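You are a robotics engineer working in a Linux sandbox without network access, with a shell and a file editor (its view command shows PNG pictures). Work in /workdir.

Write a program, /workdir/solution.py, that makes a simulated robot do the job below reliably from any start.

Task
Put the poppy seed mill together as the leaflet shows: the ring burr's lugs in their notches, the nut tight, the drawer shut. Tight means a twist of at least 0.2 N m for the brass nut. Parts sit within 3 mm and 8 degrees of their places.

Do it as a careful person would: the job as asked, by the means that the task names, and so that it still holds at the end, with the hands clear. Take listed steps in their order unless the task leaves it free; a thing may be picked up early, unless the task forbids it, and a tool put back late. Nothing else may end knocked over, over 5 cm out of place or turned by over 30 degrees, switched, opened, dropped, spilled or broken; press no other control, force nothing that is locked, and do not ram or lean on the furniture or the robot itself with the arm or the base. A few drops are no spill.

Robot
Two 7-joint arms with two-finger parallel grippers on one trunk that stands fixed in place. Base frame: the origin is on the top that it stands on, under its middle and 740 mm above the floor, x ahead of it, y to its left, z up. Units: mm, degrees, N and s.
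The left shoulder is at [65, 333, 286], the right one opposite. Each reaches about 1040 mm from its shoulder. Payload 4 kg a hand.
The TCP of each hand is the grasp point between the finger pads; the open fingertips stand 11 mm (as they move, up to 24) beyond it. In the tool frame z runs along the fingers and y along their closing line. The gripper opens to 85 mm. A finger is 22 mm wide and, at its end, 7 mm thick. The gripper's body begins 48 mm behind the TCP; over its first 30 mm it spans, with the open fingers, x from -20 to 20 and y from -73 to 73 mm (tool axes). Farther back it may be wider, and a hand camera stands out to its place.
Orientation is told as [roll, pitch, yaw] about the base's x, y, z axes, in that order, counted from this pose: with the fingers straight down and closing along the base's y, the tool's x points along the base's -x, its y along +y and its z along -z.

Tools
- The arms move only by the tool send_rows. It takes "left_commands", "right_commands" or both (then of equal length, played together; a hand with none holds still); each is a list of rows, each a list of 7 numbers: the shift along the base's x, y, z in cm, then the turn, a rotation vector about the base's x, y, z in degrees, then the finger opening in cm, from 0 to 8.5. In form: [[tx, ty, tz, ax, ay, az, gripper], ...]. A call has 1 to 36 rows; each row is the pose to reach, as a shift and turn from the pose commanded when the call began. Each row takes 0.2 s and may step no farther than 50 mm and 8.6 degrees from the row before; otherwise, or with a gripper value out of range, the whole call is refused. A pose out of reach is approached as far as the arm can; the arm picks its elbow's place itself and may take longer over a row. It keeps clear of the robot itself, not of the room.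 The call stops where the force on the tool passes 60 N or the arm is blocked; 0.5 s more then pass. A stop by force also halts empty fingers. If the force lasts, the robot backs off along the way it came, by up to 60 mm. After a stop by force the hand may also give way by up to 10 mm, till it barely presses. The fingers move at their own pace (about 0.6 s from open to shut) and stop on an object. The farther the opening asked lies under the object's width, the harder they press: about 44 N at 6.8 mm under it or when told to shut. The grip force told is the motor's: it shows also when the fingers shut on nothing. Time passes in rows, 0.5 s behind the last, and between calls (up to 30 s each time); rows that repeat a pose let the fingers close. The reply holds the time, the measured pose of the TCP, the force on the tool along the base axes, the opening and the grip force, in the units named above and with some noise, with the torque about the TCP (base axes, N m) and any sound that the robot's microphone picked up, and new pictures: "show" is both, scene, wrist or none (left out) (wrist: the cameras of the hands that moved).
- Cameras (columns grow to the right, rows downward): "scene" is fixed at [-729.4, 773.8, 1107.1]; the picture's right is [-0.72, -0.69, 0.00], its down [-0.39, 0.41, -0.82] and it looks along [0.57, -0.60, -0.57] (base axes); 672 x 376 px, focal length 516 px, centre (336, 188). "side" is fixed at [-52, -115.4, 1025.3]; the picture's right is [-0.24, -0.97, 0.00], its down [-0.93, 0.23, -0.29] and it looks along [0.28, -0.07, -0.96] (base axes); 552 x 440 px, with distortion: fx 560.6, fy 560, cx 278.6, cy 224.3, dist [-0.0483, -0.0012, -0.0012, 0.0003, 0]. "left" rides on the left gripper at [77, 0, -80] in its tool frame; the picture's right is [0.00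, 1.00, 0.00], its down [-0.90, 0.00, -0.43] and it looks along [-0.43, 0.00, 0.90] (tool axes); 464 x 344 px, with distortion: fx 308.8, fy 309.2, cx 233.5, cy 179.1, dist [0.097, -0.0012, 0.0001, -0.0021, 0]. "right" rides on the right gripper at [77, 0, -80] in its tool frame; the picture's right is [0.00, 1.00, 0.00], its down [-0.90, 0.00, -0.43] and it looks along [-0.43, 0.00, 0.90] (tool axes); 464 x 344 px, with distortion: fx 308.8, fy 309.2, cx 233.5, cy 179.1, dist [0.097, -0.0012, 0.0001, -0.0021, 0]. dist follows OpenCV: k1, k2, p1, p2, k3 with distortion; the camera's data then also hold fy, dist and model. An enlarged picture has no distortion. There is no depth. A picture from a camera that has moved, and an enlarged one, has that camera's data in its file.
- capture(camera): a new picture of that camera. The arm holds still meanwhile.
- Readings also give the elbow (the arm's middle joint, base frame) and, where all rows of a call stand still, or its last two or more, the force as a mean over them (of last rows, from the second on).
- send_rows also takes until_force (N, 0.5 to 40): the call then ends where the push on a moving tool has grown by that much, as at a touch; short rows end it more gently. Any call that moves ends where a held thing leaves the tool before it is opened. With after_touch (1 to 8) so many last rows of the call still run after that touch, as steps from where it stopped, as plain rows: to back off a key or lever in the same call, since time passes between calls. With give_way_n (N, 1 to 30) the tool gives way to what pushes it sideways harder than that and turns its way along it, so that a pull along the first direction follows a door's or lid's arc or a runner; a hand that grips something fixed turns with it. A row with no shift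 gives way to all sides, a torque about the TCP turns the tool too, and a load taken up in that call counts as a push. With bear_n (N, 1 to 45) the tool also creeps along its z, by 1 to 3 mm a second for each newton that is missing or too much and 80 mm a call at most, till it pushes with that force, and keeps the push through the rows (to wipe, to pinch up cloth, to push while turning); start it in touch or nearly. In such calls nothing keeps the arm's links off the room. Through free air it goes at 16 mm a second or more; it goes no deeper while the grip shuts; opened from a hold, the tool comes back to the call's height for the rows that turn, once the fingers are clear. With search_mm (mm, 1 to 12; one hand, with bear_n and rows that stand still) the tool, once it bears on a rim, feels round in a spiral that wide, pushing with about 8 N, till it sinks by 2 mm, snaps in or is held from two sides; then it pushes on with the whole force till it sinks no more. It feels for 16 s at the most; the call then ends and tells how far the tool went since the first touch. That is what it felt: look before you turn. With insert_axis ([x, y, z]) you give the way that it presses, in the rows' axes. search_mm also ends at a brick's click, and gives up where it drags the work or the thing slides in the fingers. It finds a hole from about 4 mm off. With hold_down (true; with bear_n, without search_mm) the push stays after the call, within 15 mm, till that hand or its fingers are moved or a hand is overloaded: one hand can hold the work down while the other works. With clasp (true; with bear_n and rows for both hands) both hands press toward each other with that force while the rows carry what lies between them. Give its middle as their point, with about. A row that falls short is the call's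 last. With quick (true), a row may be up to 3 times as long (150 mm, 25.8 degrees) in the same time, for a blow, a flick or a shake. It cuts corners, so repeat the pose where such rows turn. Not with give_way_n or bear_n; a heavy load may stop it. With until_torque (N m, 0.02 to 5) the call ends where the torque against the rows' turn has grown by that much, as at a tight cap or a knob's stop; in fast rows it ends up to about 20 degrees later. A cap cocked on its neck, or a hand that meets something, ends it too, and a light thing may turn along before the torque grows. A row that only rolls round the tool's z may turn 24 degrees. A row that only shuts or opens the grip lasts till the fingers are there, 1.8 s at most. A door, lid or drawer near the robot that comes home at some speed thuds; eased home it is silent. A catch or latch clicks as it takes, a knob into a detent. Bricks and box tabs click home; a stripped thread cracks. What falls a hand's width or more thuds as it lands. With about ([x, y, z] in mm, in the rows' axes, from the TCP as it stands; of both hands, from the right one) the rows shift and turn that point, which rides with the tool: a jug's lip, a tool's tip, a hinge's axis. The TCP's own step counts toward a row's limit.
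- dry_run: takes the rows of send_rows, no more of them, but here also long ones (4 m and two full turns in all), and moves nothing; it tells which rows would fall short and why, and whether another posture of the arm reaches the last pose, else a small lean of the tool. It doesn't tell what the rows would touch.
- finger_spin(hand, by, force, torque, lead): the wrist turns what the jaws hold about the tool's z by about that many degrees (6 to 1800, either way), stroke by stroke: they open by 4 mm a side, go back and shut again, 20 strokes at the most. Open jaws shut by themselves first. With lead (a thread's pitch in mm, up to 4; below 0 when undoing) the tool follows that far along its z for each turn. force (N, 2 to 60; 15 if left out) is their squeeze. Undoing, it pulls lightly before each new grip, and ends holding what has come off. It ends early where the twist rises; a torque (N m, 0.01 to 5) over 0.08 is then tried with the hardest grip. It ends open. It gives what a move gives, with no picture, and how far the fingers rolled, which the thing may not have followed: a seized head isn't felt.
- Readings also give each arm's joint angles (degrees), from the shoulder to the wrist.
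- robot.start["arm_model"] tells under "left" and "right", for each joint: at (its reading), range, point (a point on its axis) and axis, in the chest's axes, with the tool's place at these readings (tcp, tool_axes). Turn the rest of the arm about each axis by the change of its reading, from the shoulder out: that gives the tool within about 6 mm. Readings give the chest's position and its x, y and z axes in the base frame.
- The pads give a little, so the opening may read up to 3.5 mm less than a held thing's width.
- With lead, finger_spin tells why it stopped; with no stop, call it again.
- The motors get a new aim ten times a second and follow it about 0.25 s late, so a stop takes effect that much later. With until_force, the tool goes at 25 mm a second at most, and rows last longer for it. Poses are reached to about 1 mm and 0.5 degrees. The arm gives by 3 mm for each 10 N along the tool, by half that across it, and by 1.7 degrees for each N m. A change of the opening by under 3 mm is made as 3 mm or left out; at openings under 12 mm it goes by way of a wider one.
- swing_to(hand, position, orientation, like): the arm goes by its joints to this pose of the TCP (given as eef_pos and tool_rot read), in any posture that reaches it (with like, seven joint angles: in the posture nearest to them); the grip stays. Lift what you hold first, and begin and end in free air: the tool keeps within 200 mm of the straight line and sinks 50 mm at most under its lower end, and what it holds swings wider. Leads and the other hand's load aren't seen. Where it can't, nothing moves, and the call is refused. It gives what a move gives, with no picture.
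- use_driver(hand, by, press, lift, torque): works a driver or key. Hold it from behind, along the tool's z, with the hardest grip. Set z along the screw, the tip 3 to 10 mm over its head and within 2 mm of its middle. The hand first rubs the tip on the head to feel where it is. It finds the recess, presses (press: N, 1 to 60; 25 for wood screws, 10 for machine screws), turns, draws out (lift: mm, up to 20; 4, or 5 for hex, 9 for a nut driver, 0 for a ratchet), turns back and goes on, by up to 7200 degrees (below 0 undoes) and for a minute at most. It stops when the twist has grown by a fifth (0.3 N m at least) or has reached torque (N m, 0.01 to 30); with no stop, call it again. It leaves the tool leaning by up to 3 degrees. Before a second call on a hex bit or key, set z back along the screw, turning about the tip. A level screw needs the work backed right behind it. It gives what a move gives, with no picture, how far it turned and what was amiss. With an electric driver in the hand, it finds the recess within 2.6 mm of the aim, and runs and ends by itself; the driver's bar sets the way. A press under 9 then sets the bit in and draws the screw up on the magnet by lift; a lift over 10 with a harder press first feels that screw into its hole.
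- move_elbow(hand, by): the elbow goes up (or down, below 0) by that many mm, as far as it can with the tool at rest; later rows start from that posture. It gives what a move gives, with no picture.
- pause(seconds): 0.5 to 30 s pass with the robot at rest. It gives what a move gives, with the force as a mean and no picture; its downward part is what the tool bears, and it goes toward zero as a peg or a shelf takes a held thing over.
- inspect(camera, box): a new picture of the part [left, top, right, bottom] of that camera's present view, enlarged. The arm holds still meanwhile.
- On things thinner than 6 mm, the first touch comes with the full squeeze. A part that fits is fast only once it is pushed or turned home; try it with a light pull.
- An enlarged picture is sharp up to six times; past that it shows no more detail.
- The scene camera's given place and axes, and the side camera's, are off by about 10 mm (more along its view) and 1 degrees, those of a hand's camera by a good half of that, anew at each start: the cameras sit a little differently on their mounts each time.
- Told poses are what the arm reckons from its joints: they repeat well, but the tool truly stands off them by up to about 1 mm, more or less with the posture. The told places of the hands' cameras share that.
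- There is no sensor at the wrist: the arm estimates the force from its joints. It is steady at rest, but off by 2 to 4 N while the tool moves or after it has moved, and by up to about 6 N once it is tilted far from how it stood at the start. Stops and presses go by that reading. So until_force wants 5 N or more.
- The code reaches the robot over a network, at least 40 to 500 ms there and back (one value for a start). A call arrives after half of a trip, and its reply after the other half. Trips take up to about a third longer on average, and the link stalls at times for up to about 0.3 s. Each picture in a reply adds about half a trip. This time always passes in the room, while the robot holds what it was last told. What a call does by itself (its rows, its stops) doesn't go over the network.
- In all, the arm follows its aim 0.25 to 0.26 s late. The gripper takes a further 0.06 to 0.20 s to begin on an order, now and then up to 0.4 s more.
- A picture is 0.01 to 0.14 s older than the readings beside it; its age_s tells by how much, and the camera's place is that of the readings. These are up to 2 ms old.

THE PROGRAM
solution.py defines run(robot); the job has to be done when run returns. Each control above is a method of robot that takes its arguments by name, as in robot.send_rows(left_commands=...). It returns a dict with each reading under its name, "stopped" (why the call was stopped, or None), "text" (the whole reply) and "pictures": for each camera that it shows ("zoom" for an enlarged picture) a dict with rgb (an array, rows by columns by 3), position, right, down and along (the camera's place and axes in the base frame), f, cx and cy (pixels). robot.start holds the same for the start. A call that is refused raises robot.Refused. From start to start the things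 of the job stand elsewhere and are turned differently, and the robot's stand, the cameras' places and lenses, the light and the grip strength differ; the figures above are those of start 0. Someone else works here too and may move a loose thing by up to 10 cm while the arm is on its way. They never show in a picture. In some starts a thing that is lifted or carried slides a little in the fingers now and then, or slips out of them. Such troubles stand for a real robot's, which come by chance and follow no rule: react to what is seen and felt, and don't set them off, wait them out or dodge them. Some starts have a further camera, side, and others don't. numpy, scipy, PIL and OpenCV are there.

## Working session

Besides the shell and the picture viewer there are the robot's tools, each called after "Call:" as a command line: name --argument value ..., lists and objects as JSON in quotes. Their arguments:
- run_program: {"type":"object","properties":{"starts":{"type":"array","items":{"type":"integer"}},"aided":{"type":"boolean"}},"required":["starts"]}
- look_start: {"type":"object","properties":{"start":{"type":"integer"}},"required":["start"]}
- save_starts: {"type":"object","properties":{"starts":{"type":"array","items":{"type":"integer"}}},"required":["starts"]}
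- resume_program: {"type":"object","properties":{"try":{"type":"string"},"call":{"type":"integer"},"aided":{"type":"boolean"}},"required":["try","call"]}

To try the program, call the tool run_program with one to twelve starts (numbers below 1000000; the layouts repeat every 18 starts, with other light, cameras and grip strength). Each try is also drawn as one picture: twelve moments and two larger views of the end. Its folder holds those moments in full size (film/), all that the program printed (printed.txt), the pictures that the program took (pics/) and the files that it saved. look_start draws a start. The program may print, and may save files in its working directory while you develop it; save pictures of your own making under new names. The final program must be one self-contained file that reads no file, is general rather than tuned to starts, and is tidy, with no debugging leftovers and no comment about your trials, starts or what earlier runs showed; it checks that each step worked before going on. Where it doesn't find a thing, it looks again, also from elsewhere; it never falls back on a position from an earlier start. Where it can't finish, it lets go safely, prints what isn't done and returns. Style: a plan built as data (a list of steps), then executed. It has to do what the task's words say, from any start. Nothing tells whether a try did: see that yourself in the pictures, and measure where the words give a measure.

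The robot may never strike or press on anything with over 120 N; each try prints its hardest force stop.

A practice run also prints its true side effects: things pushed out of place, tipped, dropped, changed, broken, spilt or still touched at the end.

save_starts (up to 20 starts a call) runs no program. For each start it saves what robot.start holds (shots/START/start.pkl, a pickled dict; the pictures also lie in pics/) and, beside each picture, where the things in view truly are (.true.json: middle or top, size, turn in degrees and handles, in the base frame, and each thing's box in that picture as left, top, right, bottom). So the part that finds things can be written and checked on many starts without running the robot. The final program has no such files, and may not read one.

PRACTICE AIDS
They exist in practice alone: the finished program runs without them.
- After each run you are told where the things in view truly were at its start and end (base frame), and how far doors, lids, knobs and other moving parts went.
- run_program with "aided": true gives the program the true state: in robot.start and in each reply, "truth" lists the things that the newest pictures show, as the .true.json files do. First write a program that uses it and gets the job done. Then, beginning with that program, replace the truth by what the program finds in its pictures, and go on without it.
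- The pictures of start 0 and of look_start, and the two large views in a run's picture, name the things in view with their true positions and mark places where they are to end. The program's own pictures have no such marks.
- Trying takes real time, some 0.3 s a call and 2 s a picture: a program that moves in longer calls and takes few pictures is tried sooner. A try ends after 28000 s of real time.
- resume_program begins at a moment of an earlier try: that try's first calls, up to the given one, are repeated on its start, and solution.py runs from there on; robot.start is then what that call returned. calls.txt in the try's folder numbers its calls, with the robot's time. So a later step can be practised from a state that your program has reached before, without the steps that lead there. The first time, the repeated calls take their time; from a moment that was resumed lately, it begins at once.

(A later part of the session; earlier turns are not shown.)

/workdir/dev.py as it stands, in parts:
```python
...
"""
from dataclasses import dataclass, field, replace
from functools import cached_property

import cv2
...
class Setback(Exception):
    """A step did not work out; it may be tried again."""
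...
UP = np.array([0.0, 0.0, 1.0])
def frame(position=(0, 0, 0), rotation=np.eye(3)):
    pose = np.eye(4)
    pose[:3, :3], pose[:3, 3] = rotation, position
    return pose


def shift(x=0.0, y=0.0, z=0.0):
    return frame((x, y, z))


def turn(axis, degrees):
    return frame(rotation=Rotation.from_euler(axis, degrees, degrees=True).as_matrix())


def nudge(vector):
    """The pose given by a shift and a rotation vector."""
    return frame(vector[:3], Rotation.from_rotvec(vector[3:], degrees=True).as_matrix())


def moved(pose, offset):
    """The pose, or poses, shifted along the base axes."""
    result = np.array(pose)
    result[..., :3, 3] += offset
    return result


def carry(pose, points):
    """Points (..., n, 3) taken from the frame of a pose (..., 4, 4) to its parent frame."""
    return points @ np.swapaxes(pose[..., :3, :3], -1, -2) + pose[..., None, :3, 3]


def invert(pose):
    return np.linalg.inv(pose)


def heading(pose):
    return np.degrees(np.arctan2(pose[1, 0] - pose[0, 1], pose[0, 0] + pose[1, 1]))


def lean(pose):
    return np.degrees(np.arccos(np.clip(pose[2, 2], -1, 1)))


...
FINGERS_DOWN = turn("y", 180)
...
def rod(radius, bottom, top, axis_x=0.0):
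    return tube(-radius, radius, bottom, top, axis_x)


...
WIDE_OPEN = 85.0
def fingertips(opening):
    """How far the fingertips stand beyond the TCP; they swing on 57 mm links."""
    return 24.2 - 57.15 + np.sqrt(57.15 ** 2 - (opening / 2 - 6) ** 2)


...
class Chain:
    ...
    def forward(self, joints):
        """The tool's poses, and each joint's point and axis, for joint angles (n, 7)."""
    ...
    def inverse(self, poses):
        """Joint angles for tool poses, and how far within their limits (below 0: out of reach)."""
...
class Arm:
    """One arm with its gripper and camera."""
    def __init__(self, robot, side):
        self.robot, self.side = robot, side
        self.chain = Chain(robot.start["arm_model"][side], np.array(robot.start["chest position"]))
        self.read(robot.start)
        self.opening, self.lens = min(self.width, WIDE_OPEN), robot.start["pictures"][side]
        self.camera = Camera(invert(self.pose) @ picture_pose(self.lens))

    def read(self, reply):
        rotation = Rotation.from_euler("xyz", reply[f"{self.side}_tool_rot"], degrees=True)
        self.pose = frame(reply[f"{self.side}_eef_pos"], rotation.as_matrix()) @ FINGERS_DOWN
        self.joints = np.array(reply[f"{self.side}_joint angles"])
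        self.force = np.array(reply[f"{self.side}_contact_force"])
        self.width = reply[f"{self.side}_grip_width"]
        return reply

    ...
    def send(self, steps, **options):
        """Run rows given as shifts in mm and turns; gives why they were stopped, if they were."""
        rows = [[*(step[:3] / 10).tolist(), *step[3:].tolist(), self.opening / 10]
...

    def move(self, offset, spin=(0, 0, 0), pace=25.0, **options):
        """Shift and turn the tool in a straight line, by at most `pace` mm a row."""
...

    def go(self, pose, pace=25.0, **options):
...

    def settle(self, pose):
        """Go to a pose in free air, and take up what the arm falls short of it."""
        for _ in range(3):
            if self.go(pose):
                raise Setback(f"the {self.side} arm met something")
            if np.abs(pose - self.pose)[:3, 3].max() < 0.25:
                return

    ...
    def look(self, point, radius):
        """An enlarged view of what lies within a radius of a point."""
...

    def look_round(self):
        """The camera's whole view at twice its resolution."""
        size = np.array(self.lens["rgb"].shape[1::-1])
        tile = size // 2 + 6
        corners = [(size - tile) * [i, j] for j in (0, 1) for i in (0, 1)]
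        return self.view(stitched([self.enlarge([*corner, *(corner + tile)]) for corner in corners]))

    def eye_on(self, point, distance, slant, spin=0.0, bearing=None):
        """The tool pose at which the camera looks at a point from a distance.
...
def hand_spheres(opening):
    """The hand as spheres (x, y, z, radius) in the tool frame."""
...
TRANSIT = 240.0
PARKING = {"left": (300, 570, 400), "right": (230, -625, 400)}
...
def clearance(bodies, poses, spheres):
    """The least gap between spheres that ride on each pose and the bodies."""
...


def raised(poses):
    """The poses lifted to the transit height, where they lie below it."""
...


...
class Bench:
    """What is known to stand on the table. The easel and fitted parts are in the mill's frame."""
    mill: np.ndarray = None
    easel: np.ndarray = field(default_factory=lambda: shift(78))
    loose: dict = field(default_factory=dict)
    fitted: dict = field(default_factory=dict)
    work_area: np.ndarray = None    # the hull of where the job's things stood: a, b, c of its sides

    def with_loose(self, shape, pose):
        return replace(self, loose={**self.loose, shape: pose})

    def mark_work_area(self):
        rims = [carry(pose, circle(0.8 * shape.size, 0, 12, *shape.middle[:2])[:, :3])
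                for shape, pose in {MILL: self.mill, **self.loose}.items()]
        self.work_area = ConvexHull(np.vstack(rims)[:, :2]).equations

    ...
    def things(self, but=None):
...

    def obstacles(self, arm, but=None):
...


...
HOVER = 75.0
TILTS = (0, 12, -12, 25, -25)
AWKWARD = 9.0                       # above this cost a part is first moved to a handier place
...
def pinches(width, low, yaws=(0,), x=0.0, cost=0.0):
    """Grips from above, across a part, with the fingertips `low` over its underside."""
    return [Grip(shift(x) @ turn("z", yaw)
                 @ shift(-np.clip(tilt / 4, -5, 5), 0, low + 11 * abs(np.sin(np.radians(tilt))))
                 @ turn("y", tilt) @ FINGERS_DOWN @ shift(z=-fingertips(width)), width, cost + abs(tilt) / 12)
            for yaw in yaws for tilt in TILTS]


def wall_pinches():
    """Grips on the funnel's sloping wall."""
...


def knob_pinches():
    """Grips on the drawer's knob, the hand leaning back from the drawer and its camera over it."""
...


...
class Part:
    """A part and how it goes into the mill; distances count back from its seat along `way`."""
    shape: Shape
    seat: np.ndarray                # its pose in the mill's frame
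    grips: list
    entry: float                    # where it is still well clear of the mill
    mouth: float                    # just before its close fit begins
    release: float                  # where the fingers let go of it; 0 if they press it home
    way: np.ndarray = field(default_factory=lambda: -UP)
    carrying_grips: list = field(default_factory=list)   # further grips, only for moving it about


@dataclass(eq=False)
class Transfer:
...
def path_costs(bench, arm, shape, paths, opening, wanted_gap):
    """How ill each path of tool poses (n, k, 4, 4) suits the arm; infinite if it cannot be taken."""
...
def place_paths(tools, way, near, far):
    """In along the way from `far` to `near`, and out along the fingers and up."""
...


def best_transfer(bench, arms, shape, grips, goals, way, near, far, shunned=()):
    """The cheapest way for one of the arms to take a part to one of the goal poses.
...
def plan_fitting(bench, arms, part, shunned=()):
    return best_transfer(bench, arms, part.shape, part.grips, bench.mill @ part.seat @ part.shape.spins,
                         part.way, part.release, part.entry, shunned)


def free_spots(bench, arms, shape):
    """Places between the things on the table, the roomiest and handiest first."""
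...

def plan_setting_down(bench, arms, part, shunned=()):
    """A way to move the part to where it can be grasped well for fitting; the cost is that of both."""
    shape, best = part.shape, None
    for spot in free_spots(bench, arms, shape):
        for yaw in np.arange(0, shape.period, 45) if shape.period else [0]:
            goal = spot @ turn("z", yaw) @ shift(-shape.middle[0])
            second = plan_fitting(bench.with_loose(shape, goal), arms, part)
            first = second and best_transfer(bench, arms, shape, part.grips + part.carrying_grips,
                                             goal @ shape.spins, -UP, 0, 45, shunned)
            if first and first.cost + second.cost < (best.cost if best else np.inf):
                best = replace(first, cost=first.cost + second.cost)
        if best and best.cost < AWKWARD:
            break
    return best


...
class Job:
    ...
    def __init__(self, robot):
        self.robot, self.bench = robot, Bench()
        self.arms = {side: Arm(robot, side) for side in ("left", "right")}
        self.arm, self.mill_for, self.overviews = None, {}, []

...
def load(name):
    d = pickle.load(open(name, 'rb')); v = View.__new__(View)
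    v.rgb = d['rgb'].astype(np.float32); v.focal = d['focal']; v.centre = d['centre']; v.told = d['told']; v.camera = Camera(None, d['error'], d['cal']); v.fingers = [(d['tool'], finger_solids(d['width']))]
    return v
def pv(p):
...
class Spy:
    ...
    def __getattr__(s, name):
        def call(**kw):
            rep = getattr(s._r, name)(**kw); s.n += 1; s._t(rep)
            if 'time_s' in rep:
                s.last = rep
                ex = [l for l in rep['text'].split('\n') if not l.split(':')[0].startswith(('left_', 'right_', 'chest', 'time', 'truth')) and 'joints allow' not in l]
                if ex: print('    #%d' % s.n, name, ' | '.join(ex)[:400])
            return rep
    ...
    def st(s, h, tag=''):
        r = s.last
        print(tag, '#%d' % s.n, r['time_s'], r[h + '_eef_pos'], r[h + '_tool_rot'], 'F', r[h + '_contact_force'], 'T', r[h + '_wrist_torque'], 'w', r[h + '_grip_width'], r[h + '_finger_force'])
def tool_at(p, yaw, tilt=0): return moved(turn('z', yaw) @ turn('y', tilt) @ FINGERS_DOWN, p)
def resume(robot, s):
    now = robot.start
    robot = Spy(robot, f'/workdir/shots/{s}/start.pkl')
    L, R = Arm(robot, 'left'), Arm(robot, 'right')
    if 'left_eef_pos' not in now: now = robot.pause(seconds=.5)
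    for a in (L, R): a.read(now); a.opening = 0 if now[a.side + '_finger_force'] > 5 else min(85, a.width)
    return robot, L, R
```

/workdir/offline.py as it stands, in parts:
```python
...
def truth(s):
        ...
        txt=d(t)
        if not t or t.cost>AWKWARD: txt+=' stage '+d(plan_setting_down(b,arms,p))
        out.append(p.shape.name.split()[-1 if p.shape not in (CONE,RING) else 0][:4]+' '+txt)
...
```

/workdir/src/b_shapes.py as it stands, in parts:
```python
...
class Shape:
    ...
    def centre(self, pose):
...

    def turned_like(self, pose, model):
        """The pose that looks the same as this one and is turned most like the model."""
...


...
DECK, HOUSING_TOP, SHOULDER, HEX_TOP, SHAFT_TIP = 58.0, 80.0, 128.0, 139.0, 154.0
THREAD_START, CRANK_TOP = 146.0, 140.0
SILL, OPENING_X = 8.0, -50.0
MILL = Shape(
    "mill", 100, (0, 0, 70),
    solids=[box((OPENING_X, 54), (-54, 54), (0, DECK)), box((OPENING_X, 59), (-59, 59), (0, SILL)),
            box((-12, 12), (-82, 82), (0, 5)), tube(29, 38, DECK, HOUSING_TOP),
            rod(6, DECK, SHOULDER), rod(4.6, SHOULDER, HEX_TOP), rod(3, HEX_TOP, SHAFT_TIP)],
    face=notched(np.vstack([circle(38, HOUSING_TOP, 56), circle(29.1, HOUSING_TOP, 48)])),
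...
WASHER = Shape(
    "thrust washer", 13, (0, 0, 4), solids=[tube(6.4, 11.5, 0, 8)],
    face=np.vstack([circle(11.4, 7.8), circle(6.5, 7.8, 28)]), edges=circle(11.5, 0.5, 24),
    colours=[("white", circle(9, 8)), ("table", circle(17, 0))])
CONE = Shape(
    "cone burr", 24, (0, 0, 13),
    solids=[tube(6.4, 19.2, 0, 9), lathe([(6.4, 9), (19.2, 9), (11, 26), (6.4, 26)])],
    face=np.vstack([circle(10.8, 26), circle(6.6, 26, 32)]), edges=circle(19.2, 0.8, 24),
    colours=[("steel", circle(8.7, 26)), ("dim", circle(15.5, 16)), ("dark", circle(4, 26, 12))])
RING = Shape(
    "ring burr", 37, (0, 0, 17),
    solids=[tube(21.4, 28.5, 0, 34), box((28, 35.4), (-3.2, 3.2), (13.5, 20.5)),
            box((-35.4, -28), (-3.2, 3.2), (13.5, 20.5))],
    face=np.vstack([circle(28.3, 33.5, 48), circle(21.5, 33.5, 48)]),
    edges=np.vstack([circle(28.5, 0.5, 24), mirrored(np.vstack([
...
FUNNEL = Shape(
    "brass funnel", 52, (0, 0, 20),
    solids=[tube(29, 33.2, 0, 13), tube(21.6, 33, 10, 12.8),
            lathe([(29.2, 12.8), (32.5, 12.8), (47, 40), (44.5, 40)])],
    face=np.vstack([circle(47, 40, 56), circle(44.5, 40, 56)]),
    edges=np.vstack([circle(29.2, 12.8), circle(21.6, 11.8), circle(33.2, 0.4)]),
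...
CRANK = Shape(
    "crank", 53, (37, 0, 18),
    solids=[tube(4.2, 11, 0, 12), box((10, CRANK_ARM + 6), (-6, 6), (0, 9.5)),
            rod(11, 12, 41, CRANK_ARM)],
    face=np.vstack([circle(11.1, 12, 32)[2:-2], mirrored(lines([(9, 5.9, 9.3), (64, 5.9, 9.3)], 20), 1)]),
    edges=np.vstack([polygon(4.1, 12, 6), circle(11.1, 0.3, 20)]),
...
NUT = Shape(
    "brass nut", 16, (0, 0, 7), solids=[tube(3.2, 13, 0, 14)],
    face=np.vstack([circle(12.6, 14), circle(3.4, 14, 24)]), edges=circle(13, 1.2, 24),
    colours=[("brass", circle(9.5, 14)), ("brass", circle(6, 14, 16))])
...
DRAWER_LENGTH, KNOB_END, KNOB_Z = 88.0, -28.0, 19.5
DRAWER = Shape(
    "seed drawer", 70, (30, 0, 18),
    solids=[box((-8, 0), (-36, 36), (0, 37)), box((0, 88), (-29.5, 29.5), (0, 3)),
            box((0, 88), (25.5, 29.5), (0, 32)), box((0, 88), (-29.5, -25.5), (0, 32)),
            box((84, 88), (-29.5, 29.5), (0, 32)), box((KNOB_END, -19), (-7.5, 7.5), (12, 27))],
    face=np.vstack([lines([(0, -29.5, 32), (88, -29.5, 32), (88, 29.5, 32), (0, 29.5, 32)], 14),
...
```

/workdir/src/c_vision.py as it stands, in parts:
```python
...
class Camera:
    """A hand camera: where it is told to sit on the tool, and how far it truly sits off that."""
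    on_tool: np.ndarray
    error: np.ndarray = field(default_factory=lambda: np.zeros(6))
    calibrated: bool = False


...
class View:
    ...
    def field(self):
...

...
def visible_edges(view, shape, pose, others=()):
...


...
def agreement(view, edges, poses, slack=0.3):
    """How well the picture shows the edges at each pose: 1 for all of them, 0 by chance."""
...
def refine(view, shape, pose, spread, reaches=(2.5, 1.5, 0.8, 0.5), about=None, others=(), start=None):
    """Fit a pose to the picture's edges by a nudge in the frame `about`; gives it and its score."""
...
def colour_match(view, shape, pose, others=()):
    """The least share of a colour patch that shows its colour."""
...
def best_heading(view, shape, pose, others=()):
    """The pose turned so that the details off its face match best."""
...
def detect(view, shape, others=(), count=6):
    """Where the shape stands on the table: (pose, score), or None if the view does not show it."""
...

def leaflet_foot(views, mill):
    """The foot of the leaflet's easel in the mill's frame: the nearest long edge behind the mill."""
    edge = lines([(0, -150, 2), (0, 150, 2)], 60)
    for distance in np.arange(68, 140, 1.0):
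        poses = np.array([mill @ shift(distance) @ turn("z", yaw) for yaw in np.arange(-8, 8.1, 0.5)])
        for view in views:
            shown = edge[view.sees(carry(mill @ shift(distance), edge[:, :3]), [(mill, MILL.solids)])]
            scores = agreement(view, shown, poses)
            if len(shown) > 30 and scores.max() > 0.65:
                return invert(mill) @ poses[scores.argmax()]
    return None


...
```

View /workdir/v/a.png

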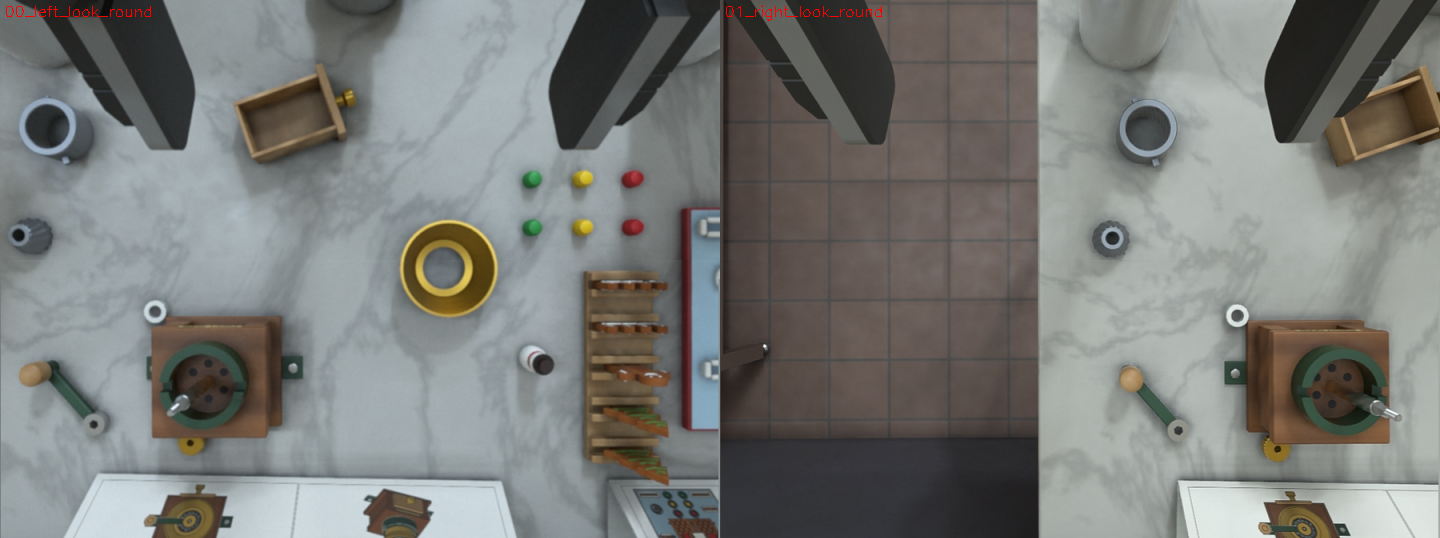

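```bash
cd /workdir && python3 - <<'EOF'
def sub(path, old, new):
    s=open(path).read(); assert s.count(old)==1, (path, old, s.count(old)); open(path,'w').write(s.replace(old,new))
P='src/f_planner.py'
sub(P,'''    release: float                  # where the fingers let go of it; 0 if they press it home
    way: np.ndarray = field(default_factory=lambda: -UP)
''','''    release: float                  # where the fingers let go of it
    rest: float = 0.0               # where it then comes to rest
    way: tuple = (0, 0, -1)         # in the mill's frame
''')
sub(P,'''    return best_transfer(bench, arms, part.shape, part.grips, bench.mill @ part.seat @ part.shape.spins,
                         part.way, part.release, part.entry, shunned)''','''    return best_transfer(bench, arms, part.shape, part.grips, bench.mill @ part.seat @ part.shape.spins,
                         bench.mill[:3, :3] @ part.way, part.release, part.entry, shunned)''')
sub(P,'''def plan_setting_down(bench, arms, part, shunned=()):
    """A way to move the part to where it can be grasped well for fitting; the cost is that of both."""''','''def plan_setting_down(bench, later, arms, part, shunned=()):
    """A way to move the part to where it can later be grasped well; the cost is that of both."""''')
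sub(P,"plan_fitting(bench.with_loose(shape, goal), arms, part)","plan_fitting(later.with_loose(shape, goal), arms, part)")
sub(P,"TILTS = (0, 12, -12, 25, -25)","TILTS = (0, 12, -12, 25, -25, 35, -35)")
sub(P,"width, cost + abs(tilt) / 12)\n            for yaw in yaws for tilt in TILTS]","width, cost + (tilt / 15) ** 2)\n            for yaw in yaws for tilt in TILTS]")
sub('src/e_world.py','''    def mark_work_area''','''    def with_fitted(self, parts):
        fitted = self.fitted | {part.shape: part.seat for part in parts}
        return replace(self, fitted=fitted,
                       loose={shape: pose for shape, pose in self.loose.items() if shape not in fitted})

    def mark_work_area''')
sub('offline.py','plan_setting_down(b,arms,p)','plan_setting_down(b,b,arms,p)')
sub('src/b_shapes.py','THREAD_START, CRANK_TOP = 146.0, 140.0','CRANK_TOP, THREAD_START = 140.0, 146.0')
sub('src/c_vision.py','''def leaflet_foot(''','''def follow_slide(view, shape, pose, pads, others):
    """The pose and score of a held part, which may have slid and swung between the pads."""
    rest, edges = invert(pads) @ pose, visible_edges(view, shape, pose, others)
    slides = np.array([(x, 0, z, 0, swing, 0) for x in range(-6, 7) for z in range(-3, 10, 3)
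                       for swing in range(-24, 25, 3)], float)
    oddness = np.linalg.norm(slides / [50, 1, 120, 1, 300, 1], axis=1)
    scores = agreement(view, edges, np.array([pads @ nudge(slide) @ rest for slide in slides]), 0.5)
    fits = []
    for start in [np.zeros(6), *slides[np.argsort(oddness - scores)[:3]]]:
        found, score = refine(view, shape, pads @ nudge(start) @ rest, [1.0, 0.7, 1.5, 0.5, 3, 0.7],
                              (1.5, 1.0, 0.7, 0.5), about=pads, others=others)
        fits.append((found, score - 0.04 * start.any()))
    return max(fits, key=lambda item: item[1])


def find_along(view, shape, poses, others):
    """The pose and score of a part that is at one of the poses, or near it."""
    def score(pose):
        return agreement(view, visible_edges(view, shape, pose, others), pose[None], 0.7)[0]

    pose = max(poses, key=score)
    if shape.period and not shape.face_period:
        pose = best_heading(view, shape, pose, others)
    pose, fit = refine(view, shape, pose, [1, 1, 1.5, 1.5, 3, 3 if shape.period else 0], others=others)
    return pose, fit * colour_match(view, shape, pose, others)


def leaflet_foot(''')
EOF
cat > src/g_job.py <<'EOF'


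# ------------------------------------------------------------------------ looking and travelling

PARTS = [DRAWER, FUNNEL, RING, CRANK, CONE, NUT, WASHER]
SURE = 0.7                          # a score above which a sighting needs no second look
TABLE_STATIONS = [(300, -150), (300, -420), (300, 130), (470, -150), (470, -420), (470, 130),
                  (170, -150), (300, -650), (300, 400)]
MILL_STATIONS = [(-110, 110), (-110, -110), (-260, -130), (-260, 130), (40, -130), (40, 130)]


def facing_robot(mill):
    return mill if mill[0, 0] > 0 else mill @ turn("z", 180)


def has_moved(shape, old, new):
    return (np.linalg.norm(shape.centre(new) - shape.centre(old)) > 9
            or abs(heading(invert(old) @ new)) > 8)


class Lookout:
    """The two arms and what their cameras have seen; one arm works while the other is parked."""

    def __init__(self, robot):
        self.robot, self.bench = robot, Bench()
        self.arms = {side: Arm(robot, side) for side in ("left", "right")}
        self.arm, self.mill_for = None, {}

    @property
    def ready_arms(self):
        """The arms with a calibrated camera (before that, both), the working one first."""
        arms = [arm for arm in self.arms.values() if arm.camera.calibrated] or self.arms.values()
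        return sorted(arms, key=lambda arm: arm is not self.arm)

    def park(self, arm):
        self.arm = arm
        self.travel(shift(*PARKING[arm.side]) @ turn("z", 180) @ FINGERS_DOWN)

    def use(self, arm):
        for other in self.arms.values():
            if other is not arm and self.arm in (other, None):
                self.park(other)
        self.arm, self.bench.mill = arm, self.mill_for.get(arm.side, self.bench.mill)

    def travel(self, goal, load=np.zeros((0, 4))):
        """Go to a pose in free air, over the top of everything; the load is given as spheres."""
        arm = self.arm
        if arm.pose[2, 3] < TRANSIT - 10:
            arm.reach(raised(arm.pose))
        (end,), (margin,) = arm.chain.inverse(raised(goal)[None])
        if margin < 0:
            raise Setback(f"the {arm.side} arm cannot reach that far")
        middle = (arm.joints + end) / 2
        spheres = np.vstack([hand_spheres(arm.width), load])
        bodies = self.bench.obstacles(arm) + [(shift(), [rod(2000, -10, 130)])]

        def room(via):
            path = np.vstack([np.linspace(arm.joints, via, 16), np.linspace(via, end, 16)])
            return min(clearance(bodies, arm.chain.forward(path[2:-2])[0], spheres).min(), 20)

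        vias = [middle + [0, -back, 0, bend, 0, back - bend, 0]
                for back, bend in ((0, 0), (10, 0), (0, -15), (20, 0), (10, -20), (30, 10), (25, -20))]
        via = max(vias, key=room)
        if via is not vias[0]:
            arm.swing(via)
        arm.swing(end)
        if goal[2, 3] < TRANSIT - 1:
            arm.reach(goal)

    def go_to_look(self, arm, poses):
        """Take the arm to the first of the poses that suits it; tells whether there was one."""
        poses = np.array(poses)
        gaps = clearance(self.bench.obstacles(arm), poses, hand_spheres(arm.width))
        margins = np.minimum(arm.chain.inverse(poses)[1], arm.chain.inverse(raised(poses))[1])
        usable = (gaps > 20) & (margins > 10) & ((poses @ arm.camera.on_tool)[:, 2, 2] < -0.55)
        if usable.any():
            self.use(arm)
            self.travel(poses[usable.argmax()])
        return usable.any()

    def overviews(self, stations, height=520):
        """Wide views straight down on the table, from those of the stations that an arm reaches."""
        for x, y in stations:
            for arm in self.ready_arms:
                if self.go_to_look(arm, [arm.eye_on(np.array([x, y, 0.0]), height, 25, bearing=bearing)
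                                         for bearing in (0, 45, -45, 90, -90, 135, -135, 180)]):
                    yield arm.look_round()
                    break

    def find_mill(self):
        best = None
        for view in self.overviews(TABLE_STATIONS):
            best = max(filter(None, [best, detect(view, MILL)]), key=lambda item: item[1], default=None)
            if best and best[1] > 0.6:
                break
        if not best:
            raise Setback("the mill is not in sight")
        self.bench.mill = facing_robot(best[0])

    def calibrate(self, arm):
        """Look at the bare mill from all round, to learn where the camera and the mill truly are."""
        target, sightings = MILL.centre(self.bench.mill), []
        for spin, distance in ((-145, 220), (-75, 380), (0, 220), (75, 380), (145, 220)):
            if self.go_to_look(arm, [arm.eye_on(target, far, slant, share * spin)
                                     for share in (1, 0.7, 0.5) for far in (distance, 290)
                                     for slant in (18, 5, 30, 42, -10)]):
                view = arm.look(target, 105)
                found = detect(view, MILL)
                if found:
                    sightings.append((view, facing_robot(found[0])))
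        if len(sightings) >= 4:
            mill, error = calibrate(sightings, self.bench.mill, 1.0 if self.mill_for else 10.0)
            if error < 0.45:
                arm.camera.calibrated = True
                self.mill_for[arm.side] = self.bench.mill = mill

    def calibrate_cameras(self):
        for arm in sorted(self.arms.values(),
                          key=lambda arm: np.linalg.norm(arm.chain.points[0] - self.bench.mill[:3, 3])):
            self.calibrate(arm)
        if not self.mill_for:
            raise Setback("the views of the mill do not agree")

    def search(self, shapes, stations):
        """Look for parts on the table from station after station; gives the views taken."""
        scores, views = dict.fromkeys(shapes, 0.5), []
        for view in self.overviews(stations):
            views.append(view)
            for shape in shapes:
                found = scores[shape] < SURE and detect(view, shape, self.bench.things(shape))
                if found and found[1] > scores[shape]:
                    self.bench.loose[shape], scores[shape] = found
            if min(scores.values()) >= SURE:
                break
        self.bench.mark_work_area()
        return views

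    def stations_round_mill(self):
        spots = carry(self.bench.mill, np.c_[MILL_STATIONS, np.zeros(len(MILL_STATIONS))])
        return [(max(x, 150), y) for x, y, _ in spots]

    def survey(self):
        views = self.search(PARTS, self.stations_round_mill())
        foot = leaflet_foot(views, self.bench.mill)
        if foot is not None:
            self.bench.easel = foot

    def find_again(self, shape):
        """Search for a part that is not where it was thought to be, beginning below the hand."""
        self.search([shape], [self.arm.pose[:2, 3], *self.stations_round_mill(), *TABLE_STATIONS])
        if shape not in self.bench.loose:
            raise Setback(f"the {shape.name} is not in sight")

    def sight(self, shape):
        """Measure a loose part from close by, and make sure that nothing round it has been moved."""
        loose, expected = self.bench.loose, self.bench.loose[shape]
        wide, changed = self.arm.look(shape.centre(expected), 400), []
        for other, old in loose.items():
            near = np.linalg.norm(other.centre(old) - shape.centre(expected)) < 200 + other.size
            found = near and detect(wide, other, self.bench.things(other))
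            if found and found[1] > SURE and has_moved(other, old, other.turned_like(found[0], old)):
                loose[other] = found[0]
                changed.append(other.name)
        if changed:
            self.bench.mark_work_area()
            raise Setback(f"the {' and the '.join(changed)} stood elsewhere")
        found = detect(self.arm.look(shape.centre(expected), shape.size + 22), shape, self.bench.things(shape))
        if not found:
            del loose[shape]
            raise Setback(f"the {shape.name} is gone from its place")
        loose[shape] = shape.turned_like(found[0], expected)
        if has_moved(shape, expected, loose[shape]):
            raise Setback(f"the {shape.name} stood elsewhere")

    def sight_mill(self, view, in_front=()):
        """The mill's pose as this view has it, which takes out the arm's own error here."""
        mill = self.bench.mill
        found, score = refine(view, MILL, mill, [1.5, 1.5, 0.5, 0, 0, 0.3], (1.5, 1.0, 0.7, 0.5),
                              others=[*self.bench.things(MILL), *in_front])
        return found if score > 0.35 else mill

    def sight_on_mill(self, part):
        """How far back from its seat a part stands on the mill, and its pose; None if not there."""
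        target = carry(self.bench.mill @ part.seat, np.array([part.landmark]))[0]
        for arm in self.ready_arms:
            if self.go_to_look(arm, [arm.eye_on(target, 240, slant, spin) for spin, slant in (
                    (140, 12), (-140, 12), (90, 25), (-90, 25), (120, 0), (-120, 0), (0, 50), (0, -5))]):
                break
        view = self.arm.look(target, 80)
        seat = self.sight_mill(view, [(self.bench.mill @ part.seat, part.shape.solids)]) @ part.seat
        way = self.bench.mill[:3, :3] @ part.way
        pose, score = find_along(view, part.shape, [moved(seat, -way * back) for back in
                                                    np.arange(-1, part.mouth + 3, 1.5)], self.bench.things())
        return ((seat - pose)[:3, 3] @ way, pose) if score > 0.35 else None
EOF
cat > src/h_work.py <<'EOF'


# ------------------------------------------------------------------------------ handling the parts

TOUCH = 8.0                         # the push at which a guarded move stops
SEATED = 2.5                        # how near to its seat a part has to be seen
TRIALS = [(0, 0, 0), (0, 0, 0), (1, 0, 1.5), (-1, 0, -1.5), (0, 1, 0), (0, -1, 0), (2, 0, -2.5), (-2, 0, 2.5)]
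NUT_GRIP_Z, NUT_WIDTH = CRANK_TOP + 2.5, 26.0
STROKE, TWIST, FINAL_TWIST = 240, 0.3, 0.4


@dataclass
class Load:
    """A part in the fingers."""
    shape: Shape
    pose: np.ndarray                # in the tool's frame
    width: float

    @property
    def sphere(self):
        return np.array([[*self.shape.centre(self.pose), self.shape.size]])


class Job(Lookout):
    """Takes the parts from the table and fits them."""

    def __init__(self, robot):
        super().__init__(robot)
        self.load, self.failed_grasps, self.last_grasp = None, [], None

    def check_grip(self):
        if self.arm.width < self.load.width - 2.5:
            name, self.load = self.load.shape.name, None
            raise Setback(f"the {name} slipped out of the fingers")

    def feel_to(self, pose, pace=5.0):
        """Move the load toward a pose of the tool until it touches; gives what is left of the way."""
        self.arm.go(pose, pace, until_force=TOUCH)
        self.check_grip()
        return (pose - self.arm.pose)[:3, 3]

    def take(self, shape, transfer, way_out=30 * UP):
        """Grasp a part and draw it clear of where it stands."""
        arm, grip = transfer.arm, transfer.grip
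        self.use(arm)
        arm.grip(grip.opening)
        self.travel(self.bench.loose[shape] @ transfer.spin @ grip.tool @ shift(z=-HOVER))
        if self.bench.loose[shape][2, 3] < 3:
            self.sight(shape)
        pose = self.bench.loose[shape] @ transfer.spin
        tool = pose @ grip.tool
        self.failed_grasps.append(tool)
        arm.settle(tool @ shift(z=-42))
        arm.go(tool, 5, until_force=TOUCH)
        if np.linalg.norm((tool - arm.pose)[:3, 3]) > 3.5:
            arm.go(tool @ shift(z=-HOVER))
            raise Setback(f"the fingers did not get round the {shape.name}")
        arm.grip(0)
        if not max(grip.width - 4, 1.5) < arm.width < grip.width + 3.5:
            self.let_go(grip.opening)
            raise Setback(f"the fingers shut on something else than the {shape.name}")
        del self.bench.loose[shape]
        pose, _ = refine(arm.look(shape.centre(pose), shape.size + 10), shape, pose,
                         [2, 2, 0.2, 0, 0, 3 if shape.period else 0], others=self.bench.things())
        self.load = Load(shape, invert(arm.pose) @ pose, arm.width)
        self.failed_grasps.pop()
        arm.move(way_out, pace=6)
        self.check_grip()

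    def sight_load(self):
        arm, load = self.arm, self.load
        view = arm.look(load.shape.centre(arm.pose @ load.pose), load.shape.size + 12)
        pose, score = follow_slide(view, load.shape, arm.pose @ load.pose,
                                   arm.pose @ shift(z=fingertips(arm.width) - 6), self.bench.things())
        if score < 0.3:
            raise Setback(f"the {load.shape.name} has shifted too far in the fingers")
        load.pose = invert(arm.pose) @ pose

    def let_go(self, opening):
        self.load = None
        self.arm.grip(max(opening, 14))
        self.arm.reach(self.arm.pose @ shift(z=-35))

    def set_down(self, goals):
        """Stand the load on the table, at the handiest of the goal poses."""
        arm, load = self.arm, self.load
        tools = goals @ invert(load.pose)
        best = path_costs(self.bench, arm, load.shape, place_paths(tools, -UP, 0, 45), load.width + 8, 14).argmin()
        self.travel(moved(tools[best], 60 * UP), load.sphere)
        self.feel_to(moved(tools[best], -4 * UP))
        self.bench.loose[load.shape] = goals[best]
        self.let_go(load.width + 10)

    def make_handy(self, part, earlier=()):
        """Move a part that would be awkward to fit from where it lies, once the earlier ones are in."""
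        if part.shape not in self.bench.loose or self.bench.loose[part.shape][2, 3] > 3:
            return
        later = self.bench.with_fitted(earlier)
        direct = plan_fitting(later, self.ready_arms, part, self.failed_grasps)
        if direct and direct.cost < AWKWARD:
            return
        transfer = plan_setting_down(self.bench, later, self.ready_arms, part, self.failed_grasps)
        if transfer and (not direct or transfer.cost < direct.cost - 1):
            self.take(part.shape, transfer)
            self.set_down(transfer.goal[None])

    def insert(self, part, seat):
        """Bring the load to where it is let go; `seat` is its pose in the mill's frame."""
        arm, load, mill = self.arm, self.load, self.bench.mill
        way = mill[:3, :3] @ part.way

        def tool(back, trial=(0, 0, 0)):
            aside = turn("z", heading(arm.pose @ FINGERS_DOWN))[:3, :2] @ trial[:2]
            return moved(mill @ seat @ turn("z", trial[2]) @ invert(load.pose), aside - way * back)

        def sight():
            self.sight_load()
            view = arm.look(carry(mill, np.array([part.focus]))[0], 75)
            return self.sight_mill(view, [(arm.pose @ load.pose, load.shape.solids)])

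        self.travel(raised(tool(part.entry)), load.sphere)
        self.check_grip()
        self.sight_load()
        self.feel_to(tool(part.entry))
        try:
            mill = sight()
            arm.settle(tool(part.entry))
            for trial in TRIALS:
                self.feel_to(tool(part.mouth, trial))
                mill = sight()
                arm.settle(tool(part.mouth, trial))
                press = 3.0 if part.release == part.rest else 0.0
                if self.feel_to(tool(part.release - press, trial), 3) @ way - press < (2.5 if press else 1.3):
                    return
            raise Setback(f"the {load.shape.name} does not go in")
        except Setback:
            if self.load:
                arm.move(way * ((tool(part.entry) - arm.pose)[:3, 3] @ way), pace=8)
            raise

    def check_seat(self, part):
        """Note whether a part is on its seat, is stuck short of it or is not on the mill at all."""
        found = self.sight_on_mill(part)
        if found and found[0] < part.rest + SEATED:
            self.bench.fitted[part.shape] = part.seat
        elif found:
            self.bench.loose[part.shape] = found[1]

    def fit(self, part):
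        shape, bench = part.shape, self.bench
        if shape not in bench.loose:
            self.check_seat(part)
            if shape in bench.fitted:
                return
        if shape not in bench.loose:
            self.find_again(shape)
        self.make_handy(part)
        transfer = plan_fitting(bench, self.ready_arms, part, self.failed_grasps)
        if not transfer:
            del bench.loose[shape]
            raise Setback(f"there is no room to grasp the {shape.name}")
        seat, way_out = invert(bench.mill) @ transfer.goal, 30 * UP
        if bench.loose[shape][2, 3] > 3:
            way = bench.mill[:3, :3] @ part.way
            way_out = -way * (part.entry - (transfer.goal - bench.loose[shape])[:3, 3] @ way)
        self.take(shape, transfer, way_out)
        self.insert(part, seat)
        self.let_go(self.load.width + 9)
        self.check_seat(part)
        if shape not in bench.fitted:
            raise Setback(f"the {shape.name} is not on its seat")

    def roll(self, degrees, step, **options):
        """Turn the hand about the upright; gives why it was stopped and how far it turned."""
        before, count = self.arm.joints[6], int(np.ceil(abs(degrees) / step))
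        stopped = self.arm.send(np.outer(np.arange(1, count + 1) / count, [0, 0, 0, 0, 0, degrees]), **options)
        return stopped, abs(self.arm.joints[6] - before)

    def tighten(self, part):
        """Screw the nut down stroke by stroke, until the twist rises."""
        grips = []
        for arm in self.ready_arms:
            mill = self.mill_for[arm.side]
            tools = np.array([mill @ shift(z=NUT_GRIP_Z + fingertips(NUT_WIDTH)) @ turn("z", yaw) @ FINGERS_DOWN
                              for yaw in range(0, 360, 10)])
            joints, margins = arm.chain.inverse(tools)
            best = np.abs(joints[:, 6] - STROKE / 2).argmin()
            grips.append((min(margins[best], 30), arm, tools[best]))
        _, arm, tool = max(grips, key=lambda item: item[0])
        self.use(arm)
        arm.grip(NUT_WIDTH + 10)
        self.travel(moved(tool, 45 * UP))
        found, score = refine(arm.look(tool[:3, 3] - 15 * UP, 30), NUT, self.bench.mill @ shift(z=THREAD_START),
                              [1.5, 1.5, 0.3, 0, 0, 0], others=self.bench.things(NUT))
        arm.go(tool, 5, until_force=TOUCH)
        turned = 0
        for _ in range(14):
            arm.settle(tool)
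            arm.grip(0)
            stopped, stroke = self.roll(-STROKE, 8, until_torque=TWIST)
            turned += stroke
            arm.grip(NUT_WIDTH + 10)
            self.roll(stroke + 6, 20)
            if stopped:
                arm.settle(tool)
                arm.grip(0)
                stopped, stroke = self.roll(-60, 6, until_torque=FINAL_TWIST)
                arm.grip(NUT_WIDTH + 10)
                if stopped:
                    break
                self.roll(stroke + 6, 20)
        self.let_go(NUT_WIDTH + 10)
        found = self.sight_on_mill(part)
        if not found or found[0] > SEATED:
            raise Setback("the nut is not down")

    def recover(self):
        """Put down what is held, and get the hand clear."""
        if self.load and self.arm.width > self.load.width - 2.5:
            shape = self.load.shape
            self.set_down(np.array([spot @ turn("z", yaw) @ shift(-shape.middle[0])
                                    for spot in free_spots(self.bench, self.ready_arms, shape)
                                    for yaw in range(0, 360, 30)]))
        self.load = None
        if self.arm:
            self.arm.go(raised(self.arm.pose))
            self.arm.grip(WIDE_OPEN)

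    def carry_out(self, step):
        """Do a step, trying again after a setback; tells whether it got done."""
        for _ in range(step.tries):
            try:
                step.action(self, *step.arguments)
                return True
            except (Setback, self.robot.Refused) as setback:
                print(f"{step.what}: {setback}")
                with suppress(Setback, self.robot.Refused):
                    self.recover()
        return False
EOF
cat > src/i_plan.py <<'EOF'


# -------------------------------------------------------------------------------------- the plan

def on_shaft(shape, z, yaw, grips, close_fit, release, rest=0.0):
    """A part that goes down the shaft to the height z; its close fit begins at `close_fit`."""
    return Part(shape, shift(z=z) @ turn("z", yaw), grips, SHAFT_TIP + 10 - z, close_fit + 4 - z, release, rest,
                landmark=shape.middle, focus=(0, 0, 85))


WASHER_PART = on_shaft(WASHER, DECK, 0, pinches(23, 1.5), SHOULDER, 29)
CONE_PART = on_shaft(CONE, DECK + 8, 0, pinches(38, 1.5), SHOULDER, 22)
RING_PART = on_shaft(RING, DECK, 90, pinches(57, 26, range(0, 180, 15)), HOUSING_TOP, 6)
FUNNEL_PART = on_shaft(FUNNEL, DECK + 24, 0, wall_pinches(), DECK + 36, 0)
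CRANK_PART = on_shaft(CRANK, SHOULDER, -90,
                      pinches(22, 2, (0, 180)) + pinches(22, 2, (-30, 30, 150, 210), cost=1.5), HEX_TOP, 0)
NUT_PART = on_shaft(NUT, CRANK_TOP, 0, pinches(NUT_WIDTH, 2), SHAFT_TIP, 6, 6)
DRAWER_PART = Part(DRAWER, shift(OPENING_X, 0, SILL + 2.5), knob_pinches(), DRAWER_LENGTH + 14,
                   DRAWER_LENGTH + 5, 0, way=(1, 0, 0), carrying_grips=pinches(59, 15, (0, 180), 30),
                   landmark=(0, 0, 40), focus=(OPENING_X, 0, 40))
ORDER = [WASHER_PART, CONE_PART, RING_PART, FUNNEL_PART, CRANK_PART, NUT_PART, DRAWER_PART]


@dataclass
class Step:
    what: str
    action: Callable
    arguments: tuple = ()
    tries: int = 8


PLAN = [
    Step("find the mill", Job.find_mill, tries=2),
    Step("calibrate the hand cameras", Job.calibrate_cameras, tries=2),
    Step("find the parts", Job.survey, tries=2),
    Step("make sure the crank can be got at later", Job.make_handy, (CRANK_PART, ORDER[:4])),
    Step("make sure the nut can be got at later", Job.make_handy, (NUT_PART, ORDER[:5])),
    Step("put the thrust washer on the shaft", Job.fit, (WASHER_PART,)),
    Step("put the cone burr on the shaft", Job.fit, (CONE_PART,)),
    Step("set the ring burr's lugs in their notches", Job.fit, (RING_PART,)),
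    Step("set the funnel on the ring burr", Job.fit, (FUNNEL_PART,)),
    Step("put the crank on the shaft's hexagon", Job.fit, (CRANK_PART,)),
    Step("put the nut on the thread", Job.fit, (NUT_PART,)),
    Step("screw the nut tight", Job.tighten, (NUT_PART,), tries=3),
    Step("slide the drawer in and shut it", Job.fit, (DRAWER_PART,)),
]


def run(robot):
    job = Job(robot)
    for index, step in enumerate(PLAN):
        if not job.carry_out(step):
            print("Not done: " + "; ".join(undone.what for undone in PLAN[index:]) + ".")
            break
    else:
        print("The mill is put together.")
    if job.arm:
        with suppress(Setback, robot.Refused):
            job.park(job.arm)
EOF
python3 - <<'EOF'
def sub(path, old, new):
    s=open(path).read(); assert s.count(old)==1, (path, old, s.count(old)); open(path,'w').write(s.replace(old,new))
sub('/workdir/src/f_planner.py','''   # further grips, only for moving it about
''','''   # further grips, only for moving it about
    landmark: tuple = (0, 0, 0)     # the point of it to look at once it is fitted
    focus: tuple = (0, 0, 0)        # the point of the mill to look at while it goes in
''')
sub('/workdir/src/a_geometry.py','from dataclasses import dataclass, field, replace\nfrom functools import cached_property\n','from contextlib import suppress\nfrom dataclasses import dataclass, field, replace\nfrom functools import cached_property\nfrom typing import Callable\n')
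sub('/workdir/src/d_arm.py','''    def settle(self, pose):
        """Go to a pose in free air, and take up what the arm falls short of it."""
        for _ in range(3):
            if self.go(pose):
                raise Setback(f"the {self.side} arm met something")
''','''    def reach(self, pose):
        """Go to a pose in free air."""
        stopped = self.go(pose)
        if stopped:
            raise Setback(f"the {self.side} arm was stopped: {stopped}")

    def settle(self, pose):
        """Go to a pose in free air, and take up what the arm falls short of it."""
        for _ in range(3):
            self.reach(pose)
''')
EOF
cat > trace.py <<'EOF'


# ---- dev tracing (never part of the final program)
import itertools, time as _time, traceback
_log = []
def LOG(*a):
    _log.append(' '.join(str(x) for x in a)); open('log.txt', 'w').write('\n'.join(_log) + '\n')
class Tap:
    def __init__(s, robot):
        s._r = robot; s.start = robot.start; s.Refused = robot.Refused; s.last = robot.start; s.n = 0; s.truth = {}
    def __getattr__(s, name):
        def call(**kw):
            rep = getattr(s._r, name)(**kw); s.n += 1
            t = rep.get('truth')
            for x in (t['things'] if isinstance(t, dict) else t or []): s.truth[x['name']] = x
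            if 'time_s' in rep and 'left_eef_pos' in rep:
                s.last = rep
                ex = [l for l in rep['text'].split('\n') if not l.split(':')[0].startswith(('left_', 'right_', 'chest', 'time', 'truth')) and 'joints allow' not in l]
                if ex: LOG('    #%d' % s.n, name, ' | '.join(ex).replace('; the commanded pose now lies on the row\'s line, as far along as the tool got', '')[:300])
            return rep
        return call
G = {}
def _wrap(owner, name, after=None, before=None):
    f = owner[name] if isinstance(owner, dict) else getattr(owner, name)
    def g(*a, **k):
        b = before(*a, **k) if before else None
        r = f(*a, **k)
        if after: after(r, b, *a, **k)
        return r
    if isinstance(owner, dict): owner[name] = g
    else: setattr(owner, name, g)
def rel(a, b): return np.round(pv(invert(a) @ b), 1).tolist()
def at(): return '#%d t%.0f' % (G['tap'].n, G['tap'].last['time_s'])
_n = itertools.count()
def _kept(v, b, arm, *a, **k):
    v.tag = '%03d_%s' % (next(_n), arm.side[0]); G['view'] = v.tag
    ok, jpg = cv2.imencode('.png', np.clip(v.rgb, 0, 255).astype(np.uint8))
    pickle.dump(dict(png=jpg, focal=v.focal, centre=v.centre, told=v.told, error=v.camera.error.copy(), cal=v.camera.calibrated, tool=v.fingers[0][0], width=arm.width, call=G['tap'].n), open('v' + v.tag + '.pkl', 'wb'))
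def _pack(others):
    names = {id(s.solids): s.name for s in PARTS + [MILL]}
    return [(p, names[id(s)]) for p, s in others]
_calls = []
def _record(fn, view, shape, args, others, result):
    _calls.append(dict(fn=fn, view=view.tag, shape=shape.name, args=args, others=_pack(others), result=result)); pickle.dump(_calls, open('fits.pkl', 'wb'))
def install():
    g = globals()
    _wrap(Arm, 'look', _kept); _wrap(Arm, 'look_round', _kept)
    def det(r, b, view, shape, others=(), **k):
        _record('detect', view, shape, (), others, r)
        LOG('  detect', view.tag, shape.name, r and (np.round(pv(r[0]), 1)[[0, 1, 2, 5]].tolist(), round(r[1], 2)))
    _wrap(g, 'detect', det)
    _wrap(g, 'calibrate', lambda r, b, s, *a: LOG('calibrate', len(s), pv(r[0]), s[0][0].camera.error, round(r[1], 3)))
    _wrap(g, 'leaflet_foot', lambda r, b, *a: LOG('easel', r is not None and pv(r)))
    def fs(r, b, view, shape, pose, pads, others):
        _record('follow_slide', view, shape, (pose, pads), others, r)
        LOG('  slide', view.tag, shape.name, np.round(pv(invert(pads) @ r[0] @ invert(pose) @ pads), 1).tolist(), round(r[1], 2), 'w', G['job'].arm.width)
    _wrap(g, 'follow_slide', fs)
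    def fa(r, b, view, shape, poses, others):
        _record('find_along', view, shape, (poses,), others, r)
        LOG('  along', view.tag, shape.name, np.round(pv(invert(G['job'].bench.mill) @ r[0]), 1).tolist(), round(r[1], 2))
    _wrap(g, 'find_along', fa)
    _wrap(Job, 'sight_mill', lambda r, b, job, view, *a: LOG('  mill', view.tag, rel(job.bench.mill, r)))
    _wrap(Job, 'take', lambda r, b, job, shape, t, *a: LOG('  taken', at(), 'w', job.arm.width, G['tap'].last[job.arm.side + '_finger_force'], 'in hand', rel(invert(t.grip.tool), job.load.pose)),
          lambda job, shape, t, *a: LOG('take', at(), shape.name, t.arm.side, 'cost %.1f lean %.0f' % (t.cost, 180 - lean(t.grip.tool))))
    def ft(r, b, job, pose, *a):
        LOG('  feel', at(), 'left', r.round(1).tolist(), 'part', np.round(pv(invert(job.bench.mill) @ job.arm.pose @ job.load.pose), 1).tolist(), 'F', job.arm.force.tolist())
    _wrap(Job, 'feel_to', ft)
    _wrap(Job, 'roll', lambda r, b, job, deg, *a, **k: deg < 0 and LOG('  roll', at(), round(r[1]), bool(r[0]), 'T', G['tap'].last[job.arm.side + '_wrist_torque'], 'F', job.arm.force.tolist(), 'w', job.arm.width, job.arm.pose[:3, 3].round(1).tolist(), 'J', job.arm.joints[[2, 6]].tolist()))
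    _wrap(Job, 'set_down', lambda r, b, job, goals: LOG('set down', at(), len(goals)))
    def step_start(job, step):
        G['job'] = job; LOG('==', at(), step.what, 'cpu %.0f' % _time.process_time())
        b = job.bench; name = lambda d: {s.name: p for s, p in d.items()}
        pickle.dump(dict(call=G['tap'].n, mill=b.mill, easel=b.easel, loose=name(b.loose), fitted=name(b.fitted), work_area=b.work_area, mill_for=job.mill_for, arm=job.arm and job.arm.side,
                         cams={h: (a.camera.error, a.camera.calibrated, a.opening) for h, a in job.arms.items()}, start=G['start']), open('state%02d.pkl' % PLAN0.index(step), 'wb'))
    _wrap(Job, 'carry_out', None, step_start)
    g['print'] = lambda *a: (LOG('!!', at(), *a), __import__('builtins').print(at(), *a))
PLAN0 = list(PLAN)
_run = run
RESUME = None
def run(robot):
    tap = G['tap'] = Tap(robot); install()
    if RESUME:
        st = pickle.load(open('/workdir/runs/%s/state%02d.pkl' % RESUME, 'rb')); tap.start = st['start']; tap.n = st['call']
        init = Job.__init__; shapes = {s.name: s for s in PARTS}
        def restore(job, rb):
            init(job, rb); now = rb.pause(seconds=.5); b = job.bench
            b.mill, b.easel, b.work_area, job.mill_for = st['mill'], st['easel'], st['work_area'], st['mill_for']
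            b.loose = {shapes[n]: p for n, p in st['loose'].items()}; b.fitted = {shapes[n]: p for n, p in st['fitted'].items()}
            for h, a in job.arms.items(): a.read(now); a.camera.error, a.camera.calibrated, a.opening = st['cams'][h]
            job.arm = job.arms[st['arm']]
        Job.__init__ = restore; del PLAN[:RESUME[1]]
    s = tap.start
    G['start'] = {**{k: v for k, v in s.items() if k not in ('pictures', 'truth')}, 'pictures': {h: {**s['pictures'][h], 'rgb': np.zeros(s['pictures'][h]['rgb'].shape, np.uint8)} for h in ('left', 'right')}}
    try: _run(tap)
    except Exception: LOG(traceback.format_exc()); raise
    LOG('end', at(), 'cpu %.0f' % _time.process_time())
EOF
python3 - <<'EOF'
s=open('/workdir/dev_util.py').read()
s=s.replace("v.rgb = d['rgb'].astype(np.float32);","v.rgb = (d['rgb'] if 'rgb' in d else cv2.imdecode(d['png'], 1)).astype(np.float32);")
open('/workdir/dev_util.py','w').write(s)
EOF
./build.sh dev_util.py && cp solution.py dev.py && python3 -c "import dev" && ./build.sh dev_util.py trace.py && python3 -c "import solution"
```

```text
(no output)
```

Call:
run_program --starts '[7]'

```text
start 7: the program ran to its end; ended at 170 s after 60 calls; force stops 0; side effects: none; picture: runs/023_start7/film.png
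truly, at the start (base frame, mm): thrust washer middle [223.0, -205.0, 4.0], turned -66.0 degrees; cone burr middle [311.0, -215.0, 13.0], turned -96.0 degrees; ring burr middle [401.0, -306.0, 17.0], turned -49.0 degrees; brass funnel middle [392.0, 66.0, 20.0], turned -69.0 degrees; crank middle [227.0, -286.0, 21.0], turned -109.0 degrees; seed drawer middle [207.0, -33.0, 19.0], turned 138.0 degrees; brass nut middle [142.0, -211.0, 7.0], turned -143.0 degrees; leaflet middle [625.0, -125.0, 133.0], turned -91.0 degrees; sugar snowman middle [410.0, 175.0, 24.0], turned -90.0 degrees; gingerbread tree middle [502.0, 265.0, 50.0], turned -90.0 degrees
truly, at the end (base frame, mm): thrust washer middle [223.0, -205.0, 4.0], turned -66.0 degrees; cone burr middle [311.0, -215.0, 13.0], turned -96.0 degrees; ring burr middle [401.0, -306.0, 17.0], turned -49.0 degrees; brass funnel middle [392.0, 66.0, 20.0], turned -69.0 degrees; crank middle [227.0, -286.0, 21.0], turned -109.0 degrees; seed drawer middle [207.0, -33.0, 19.0], turned 138.0 degrees; brass nut middle [142.0, -211.0, 7.0], turned -143.0 degrees; iced cake board middle [370.0, 465.0, 11.0], turned -90.0 degrees
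#47 t136 find the parts: it found no way there; nothing moved
#54 t149 find the parts: it found no way there; nothing moved
#56 t163 Not done: find the parts; make sure the crank can be got at later; make sure the nut can be got at later; put the thrust washer on the shaft; put the cone burr on the shaft; set the ring burr's lugs in their notches; set the funnel on the ring burr; put the crank on the shaft's hexagon; put the nut on the thread; screw the nut tight; slide the drawer in and shut it.
```

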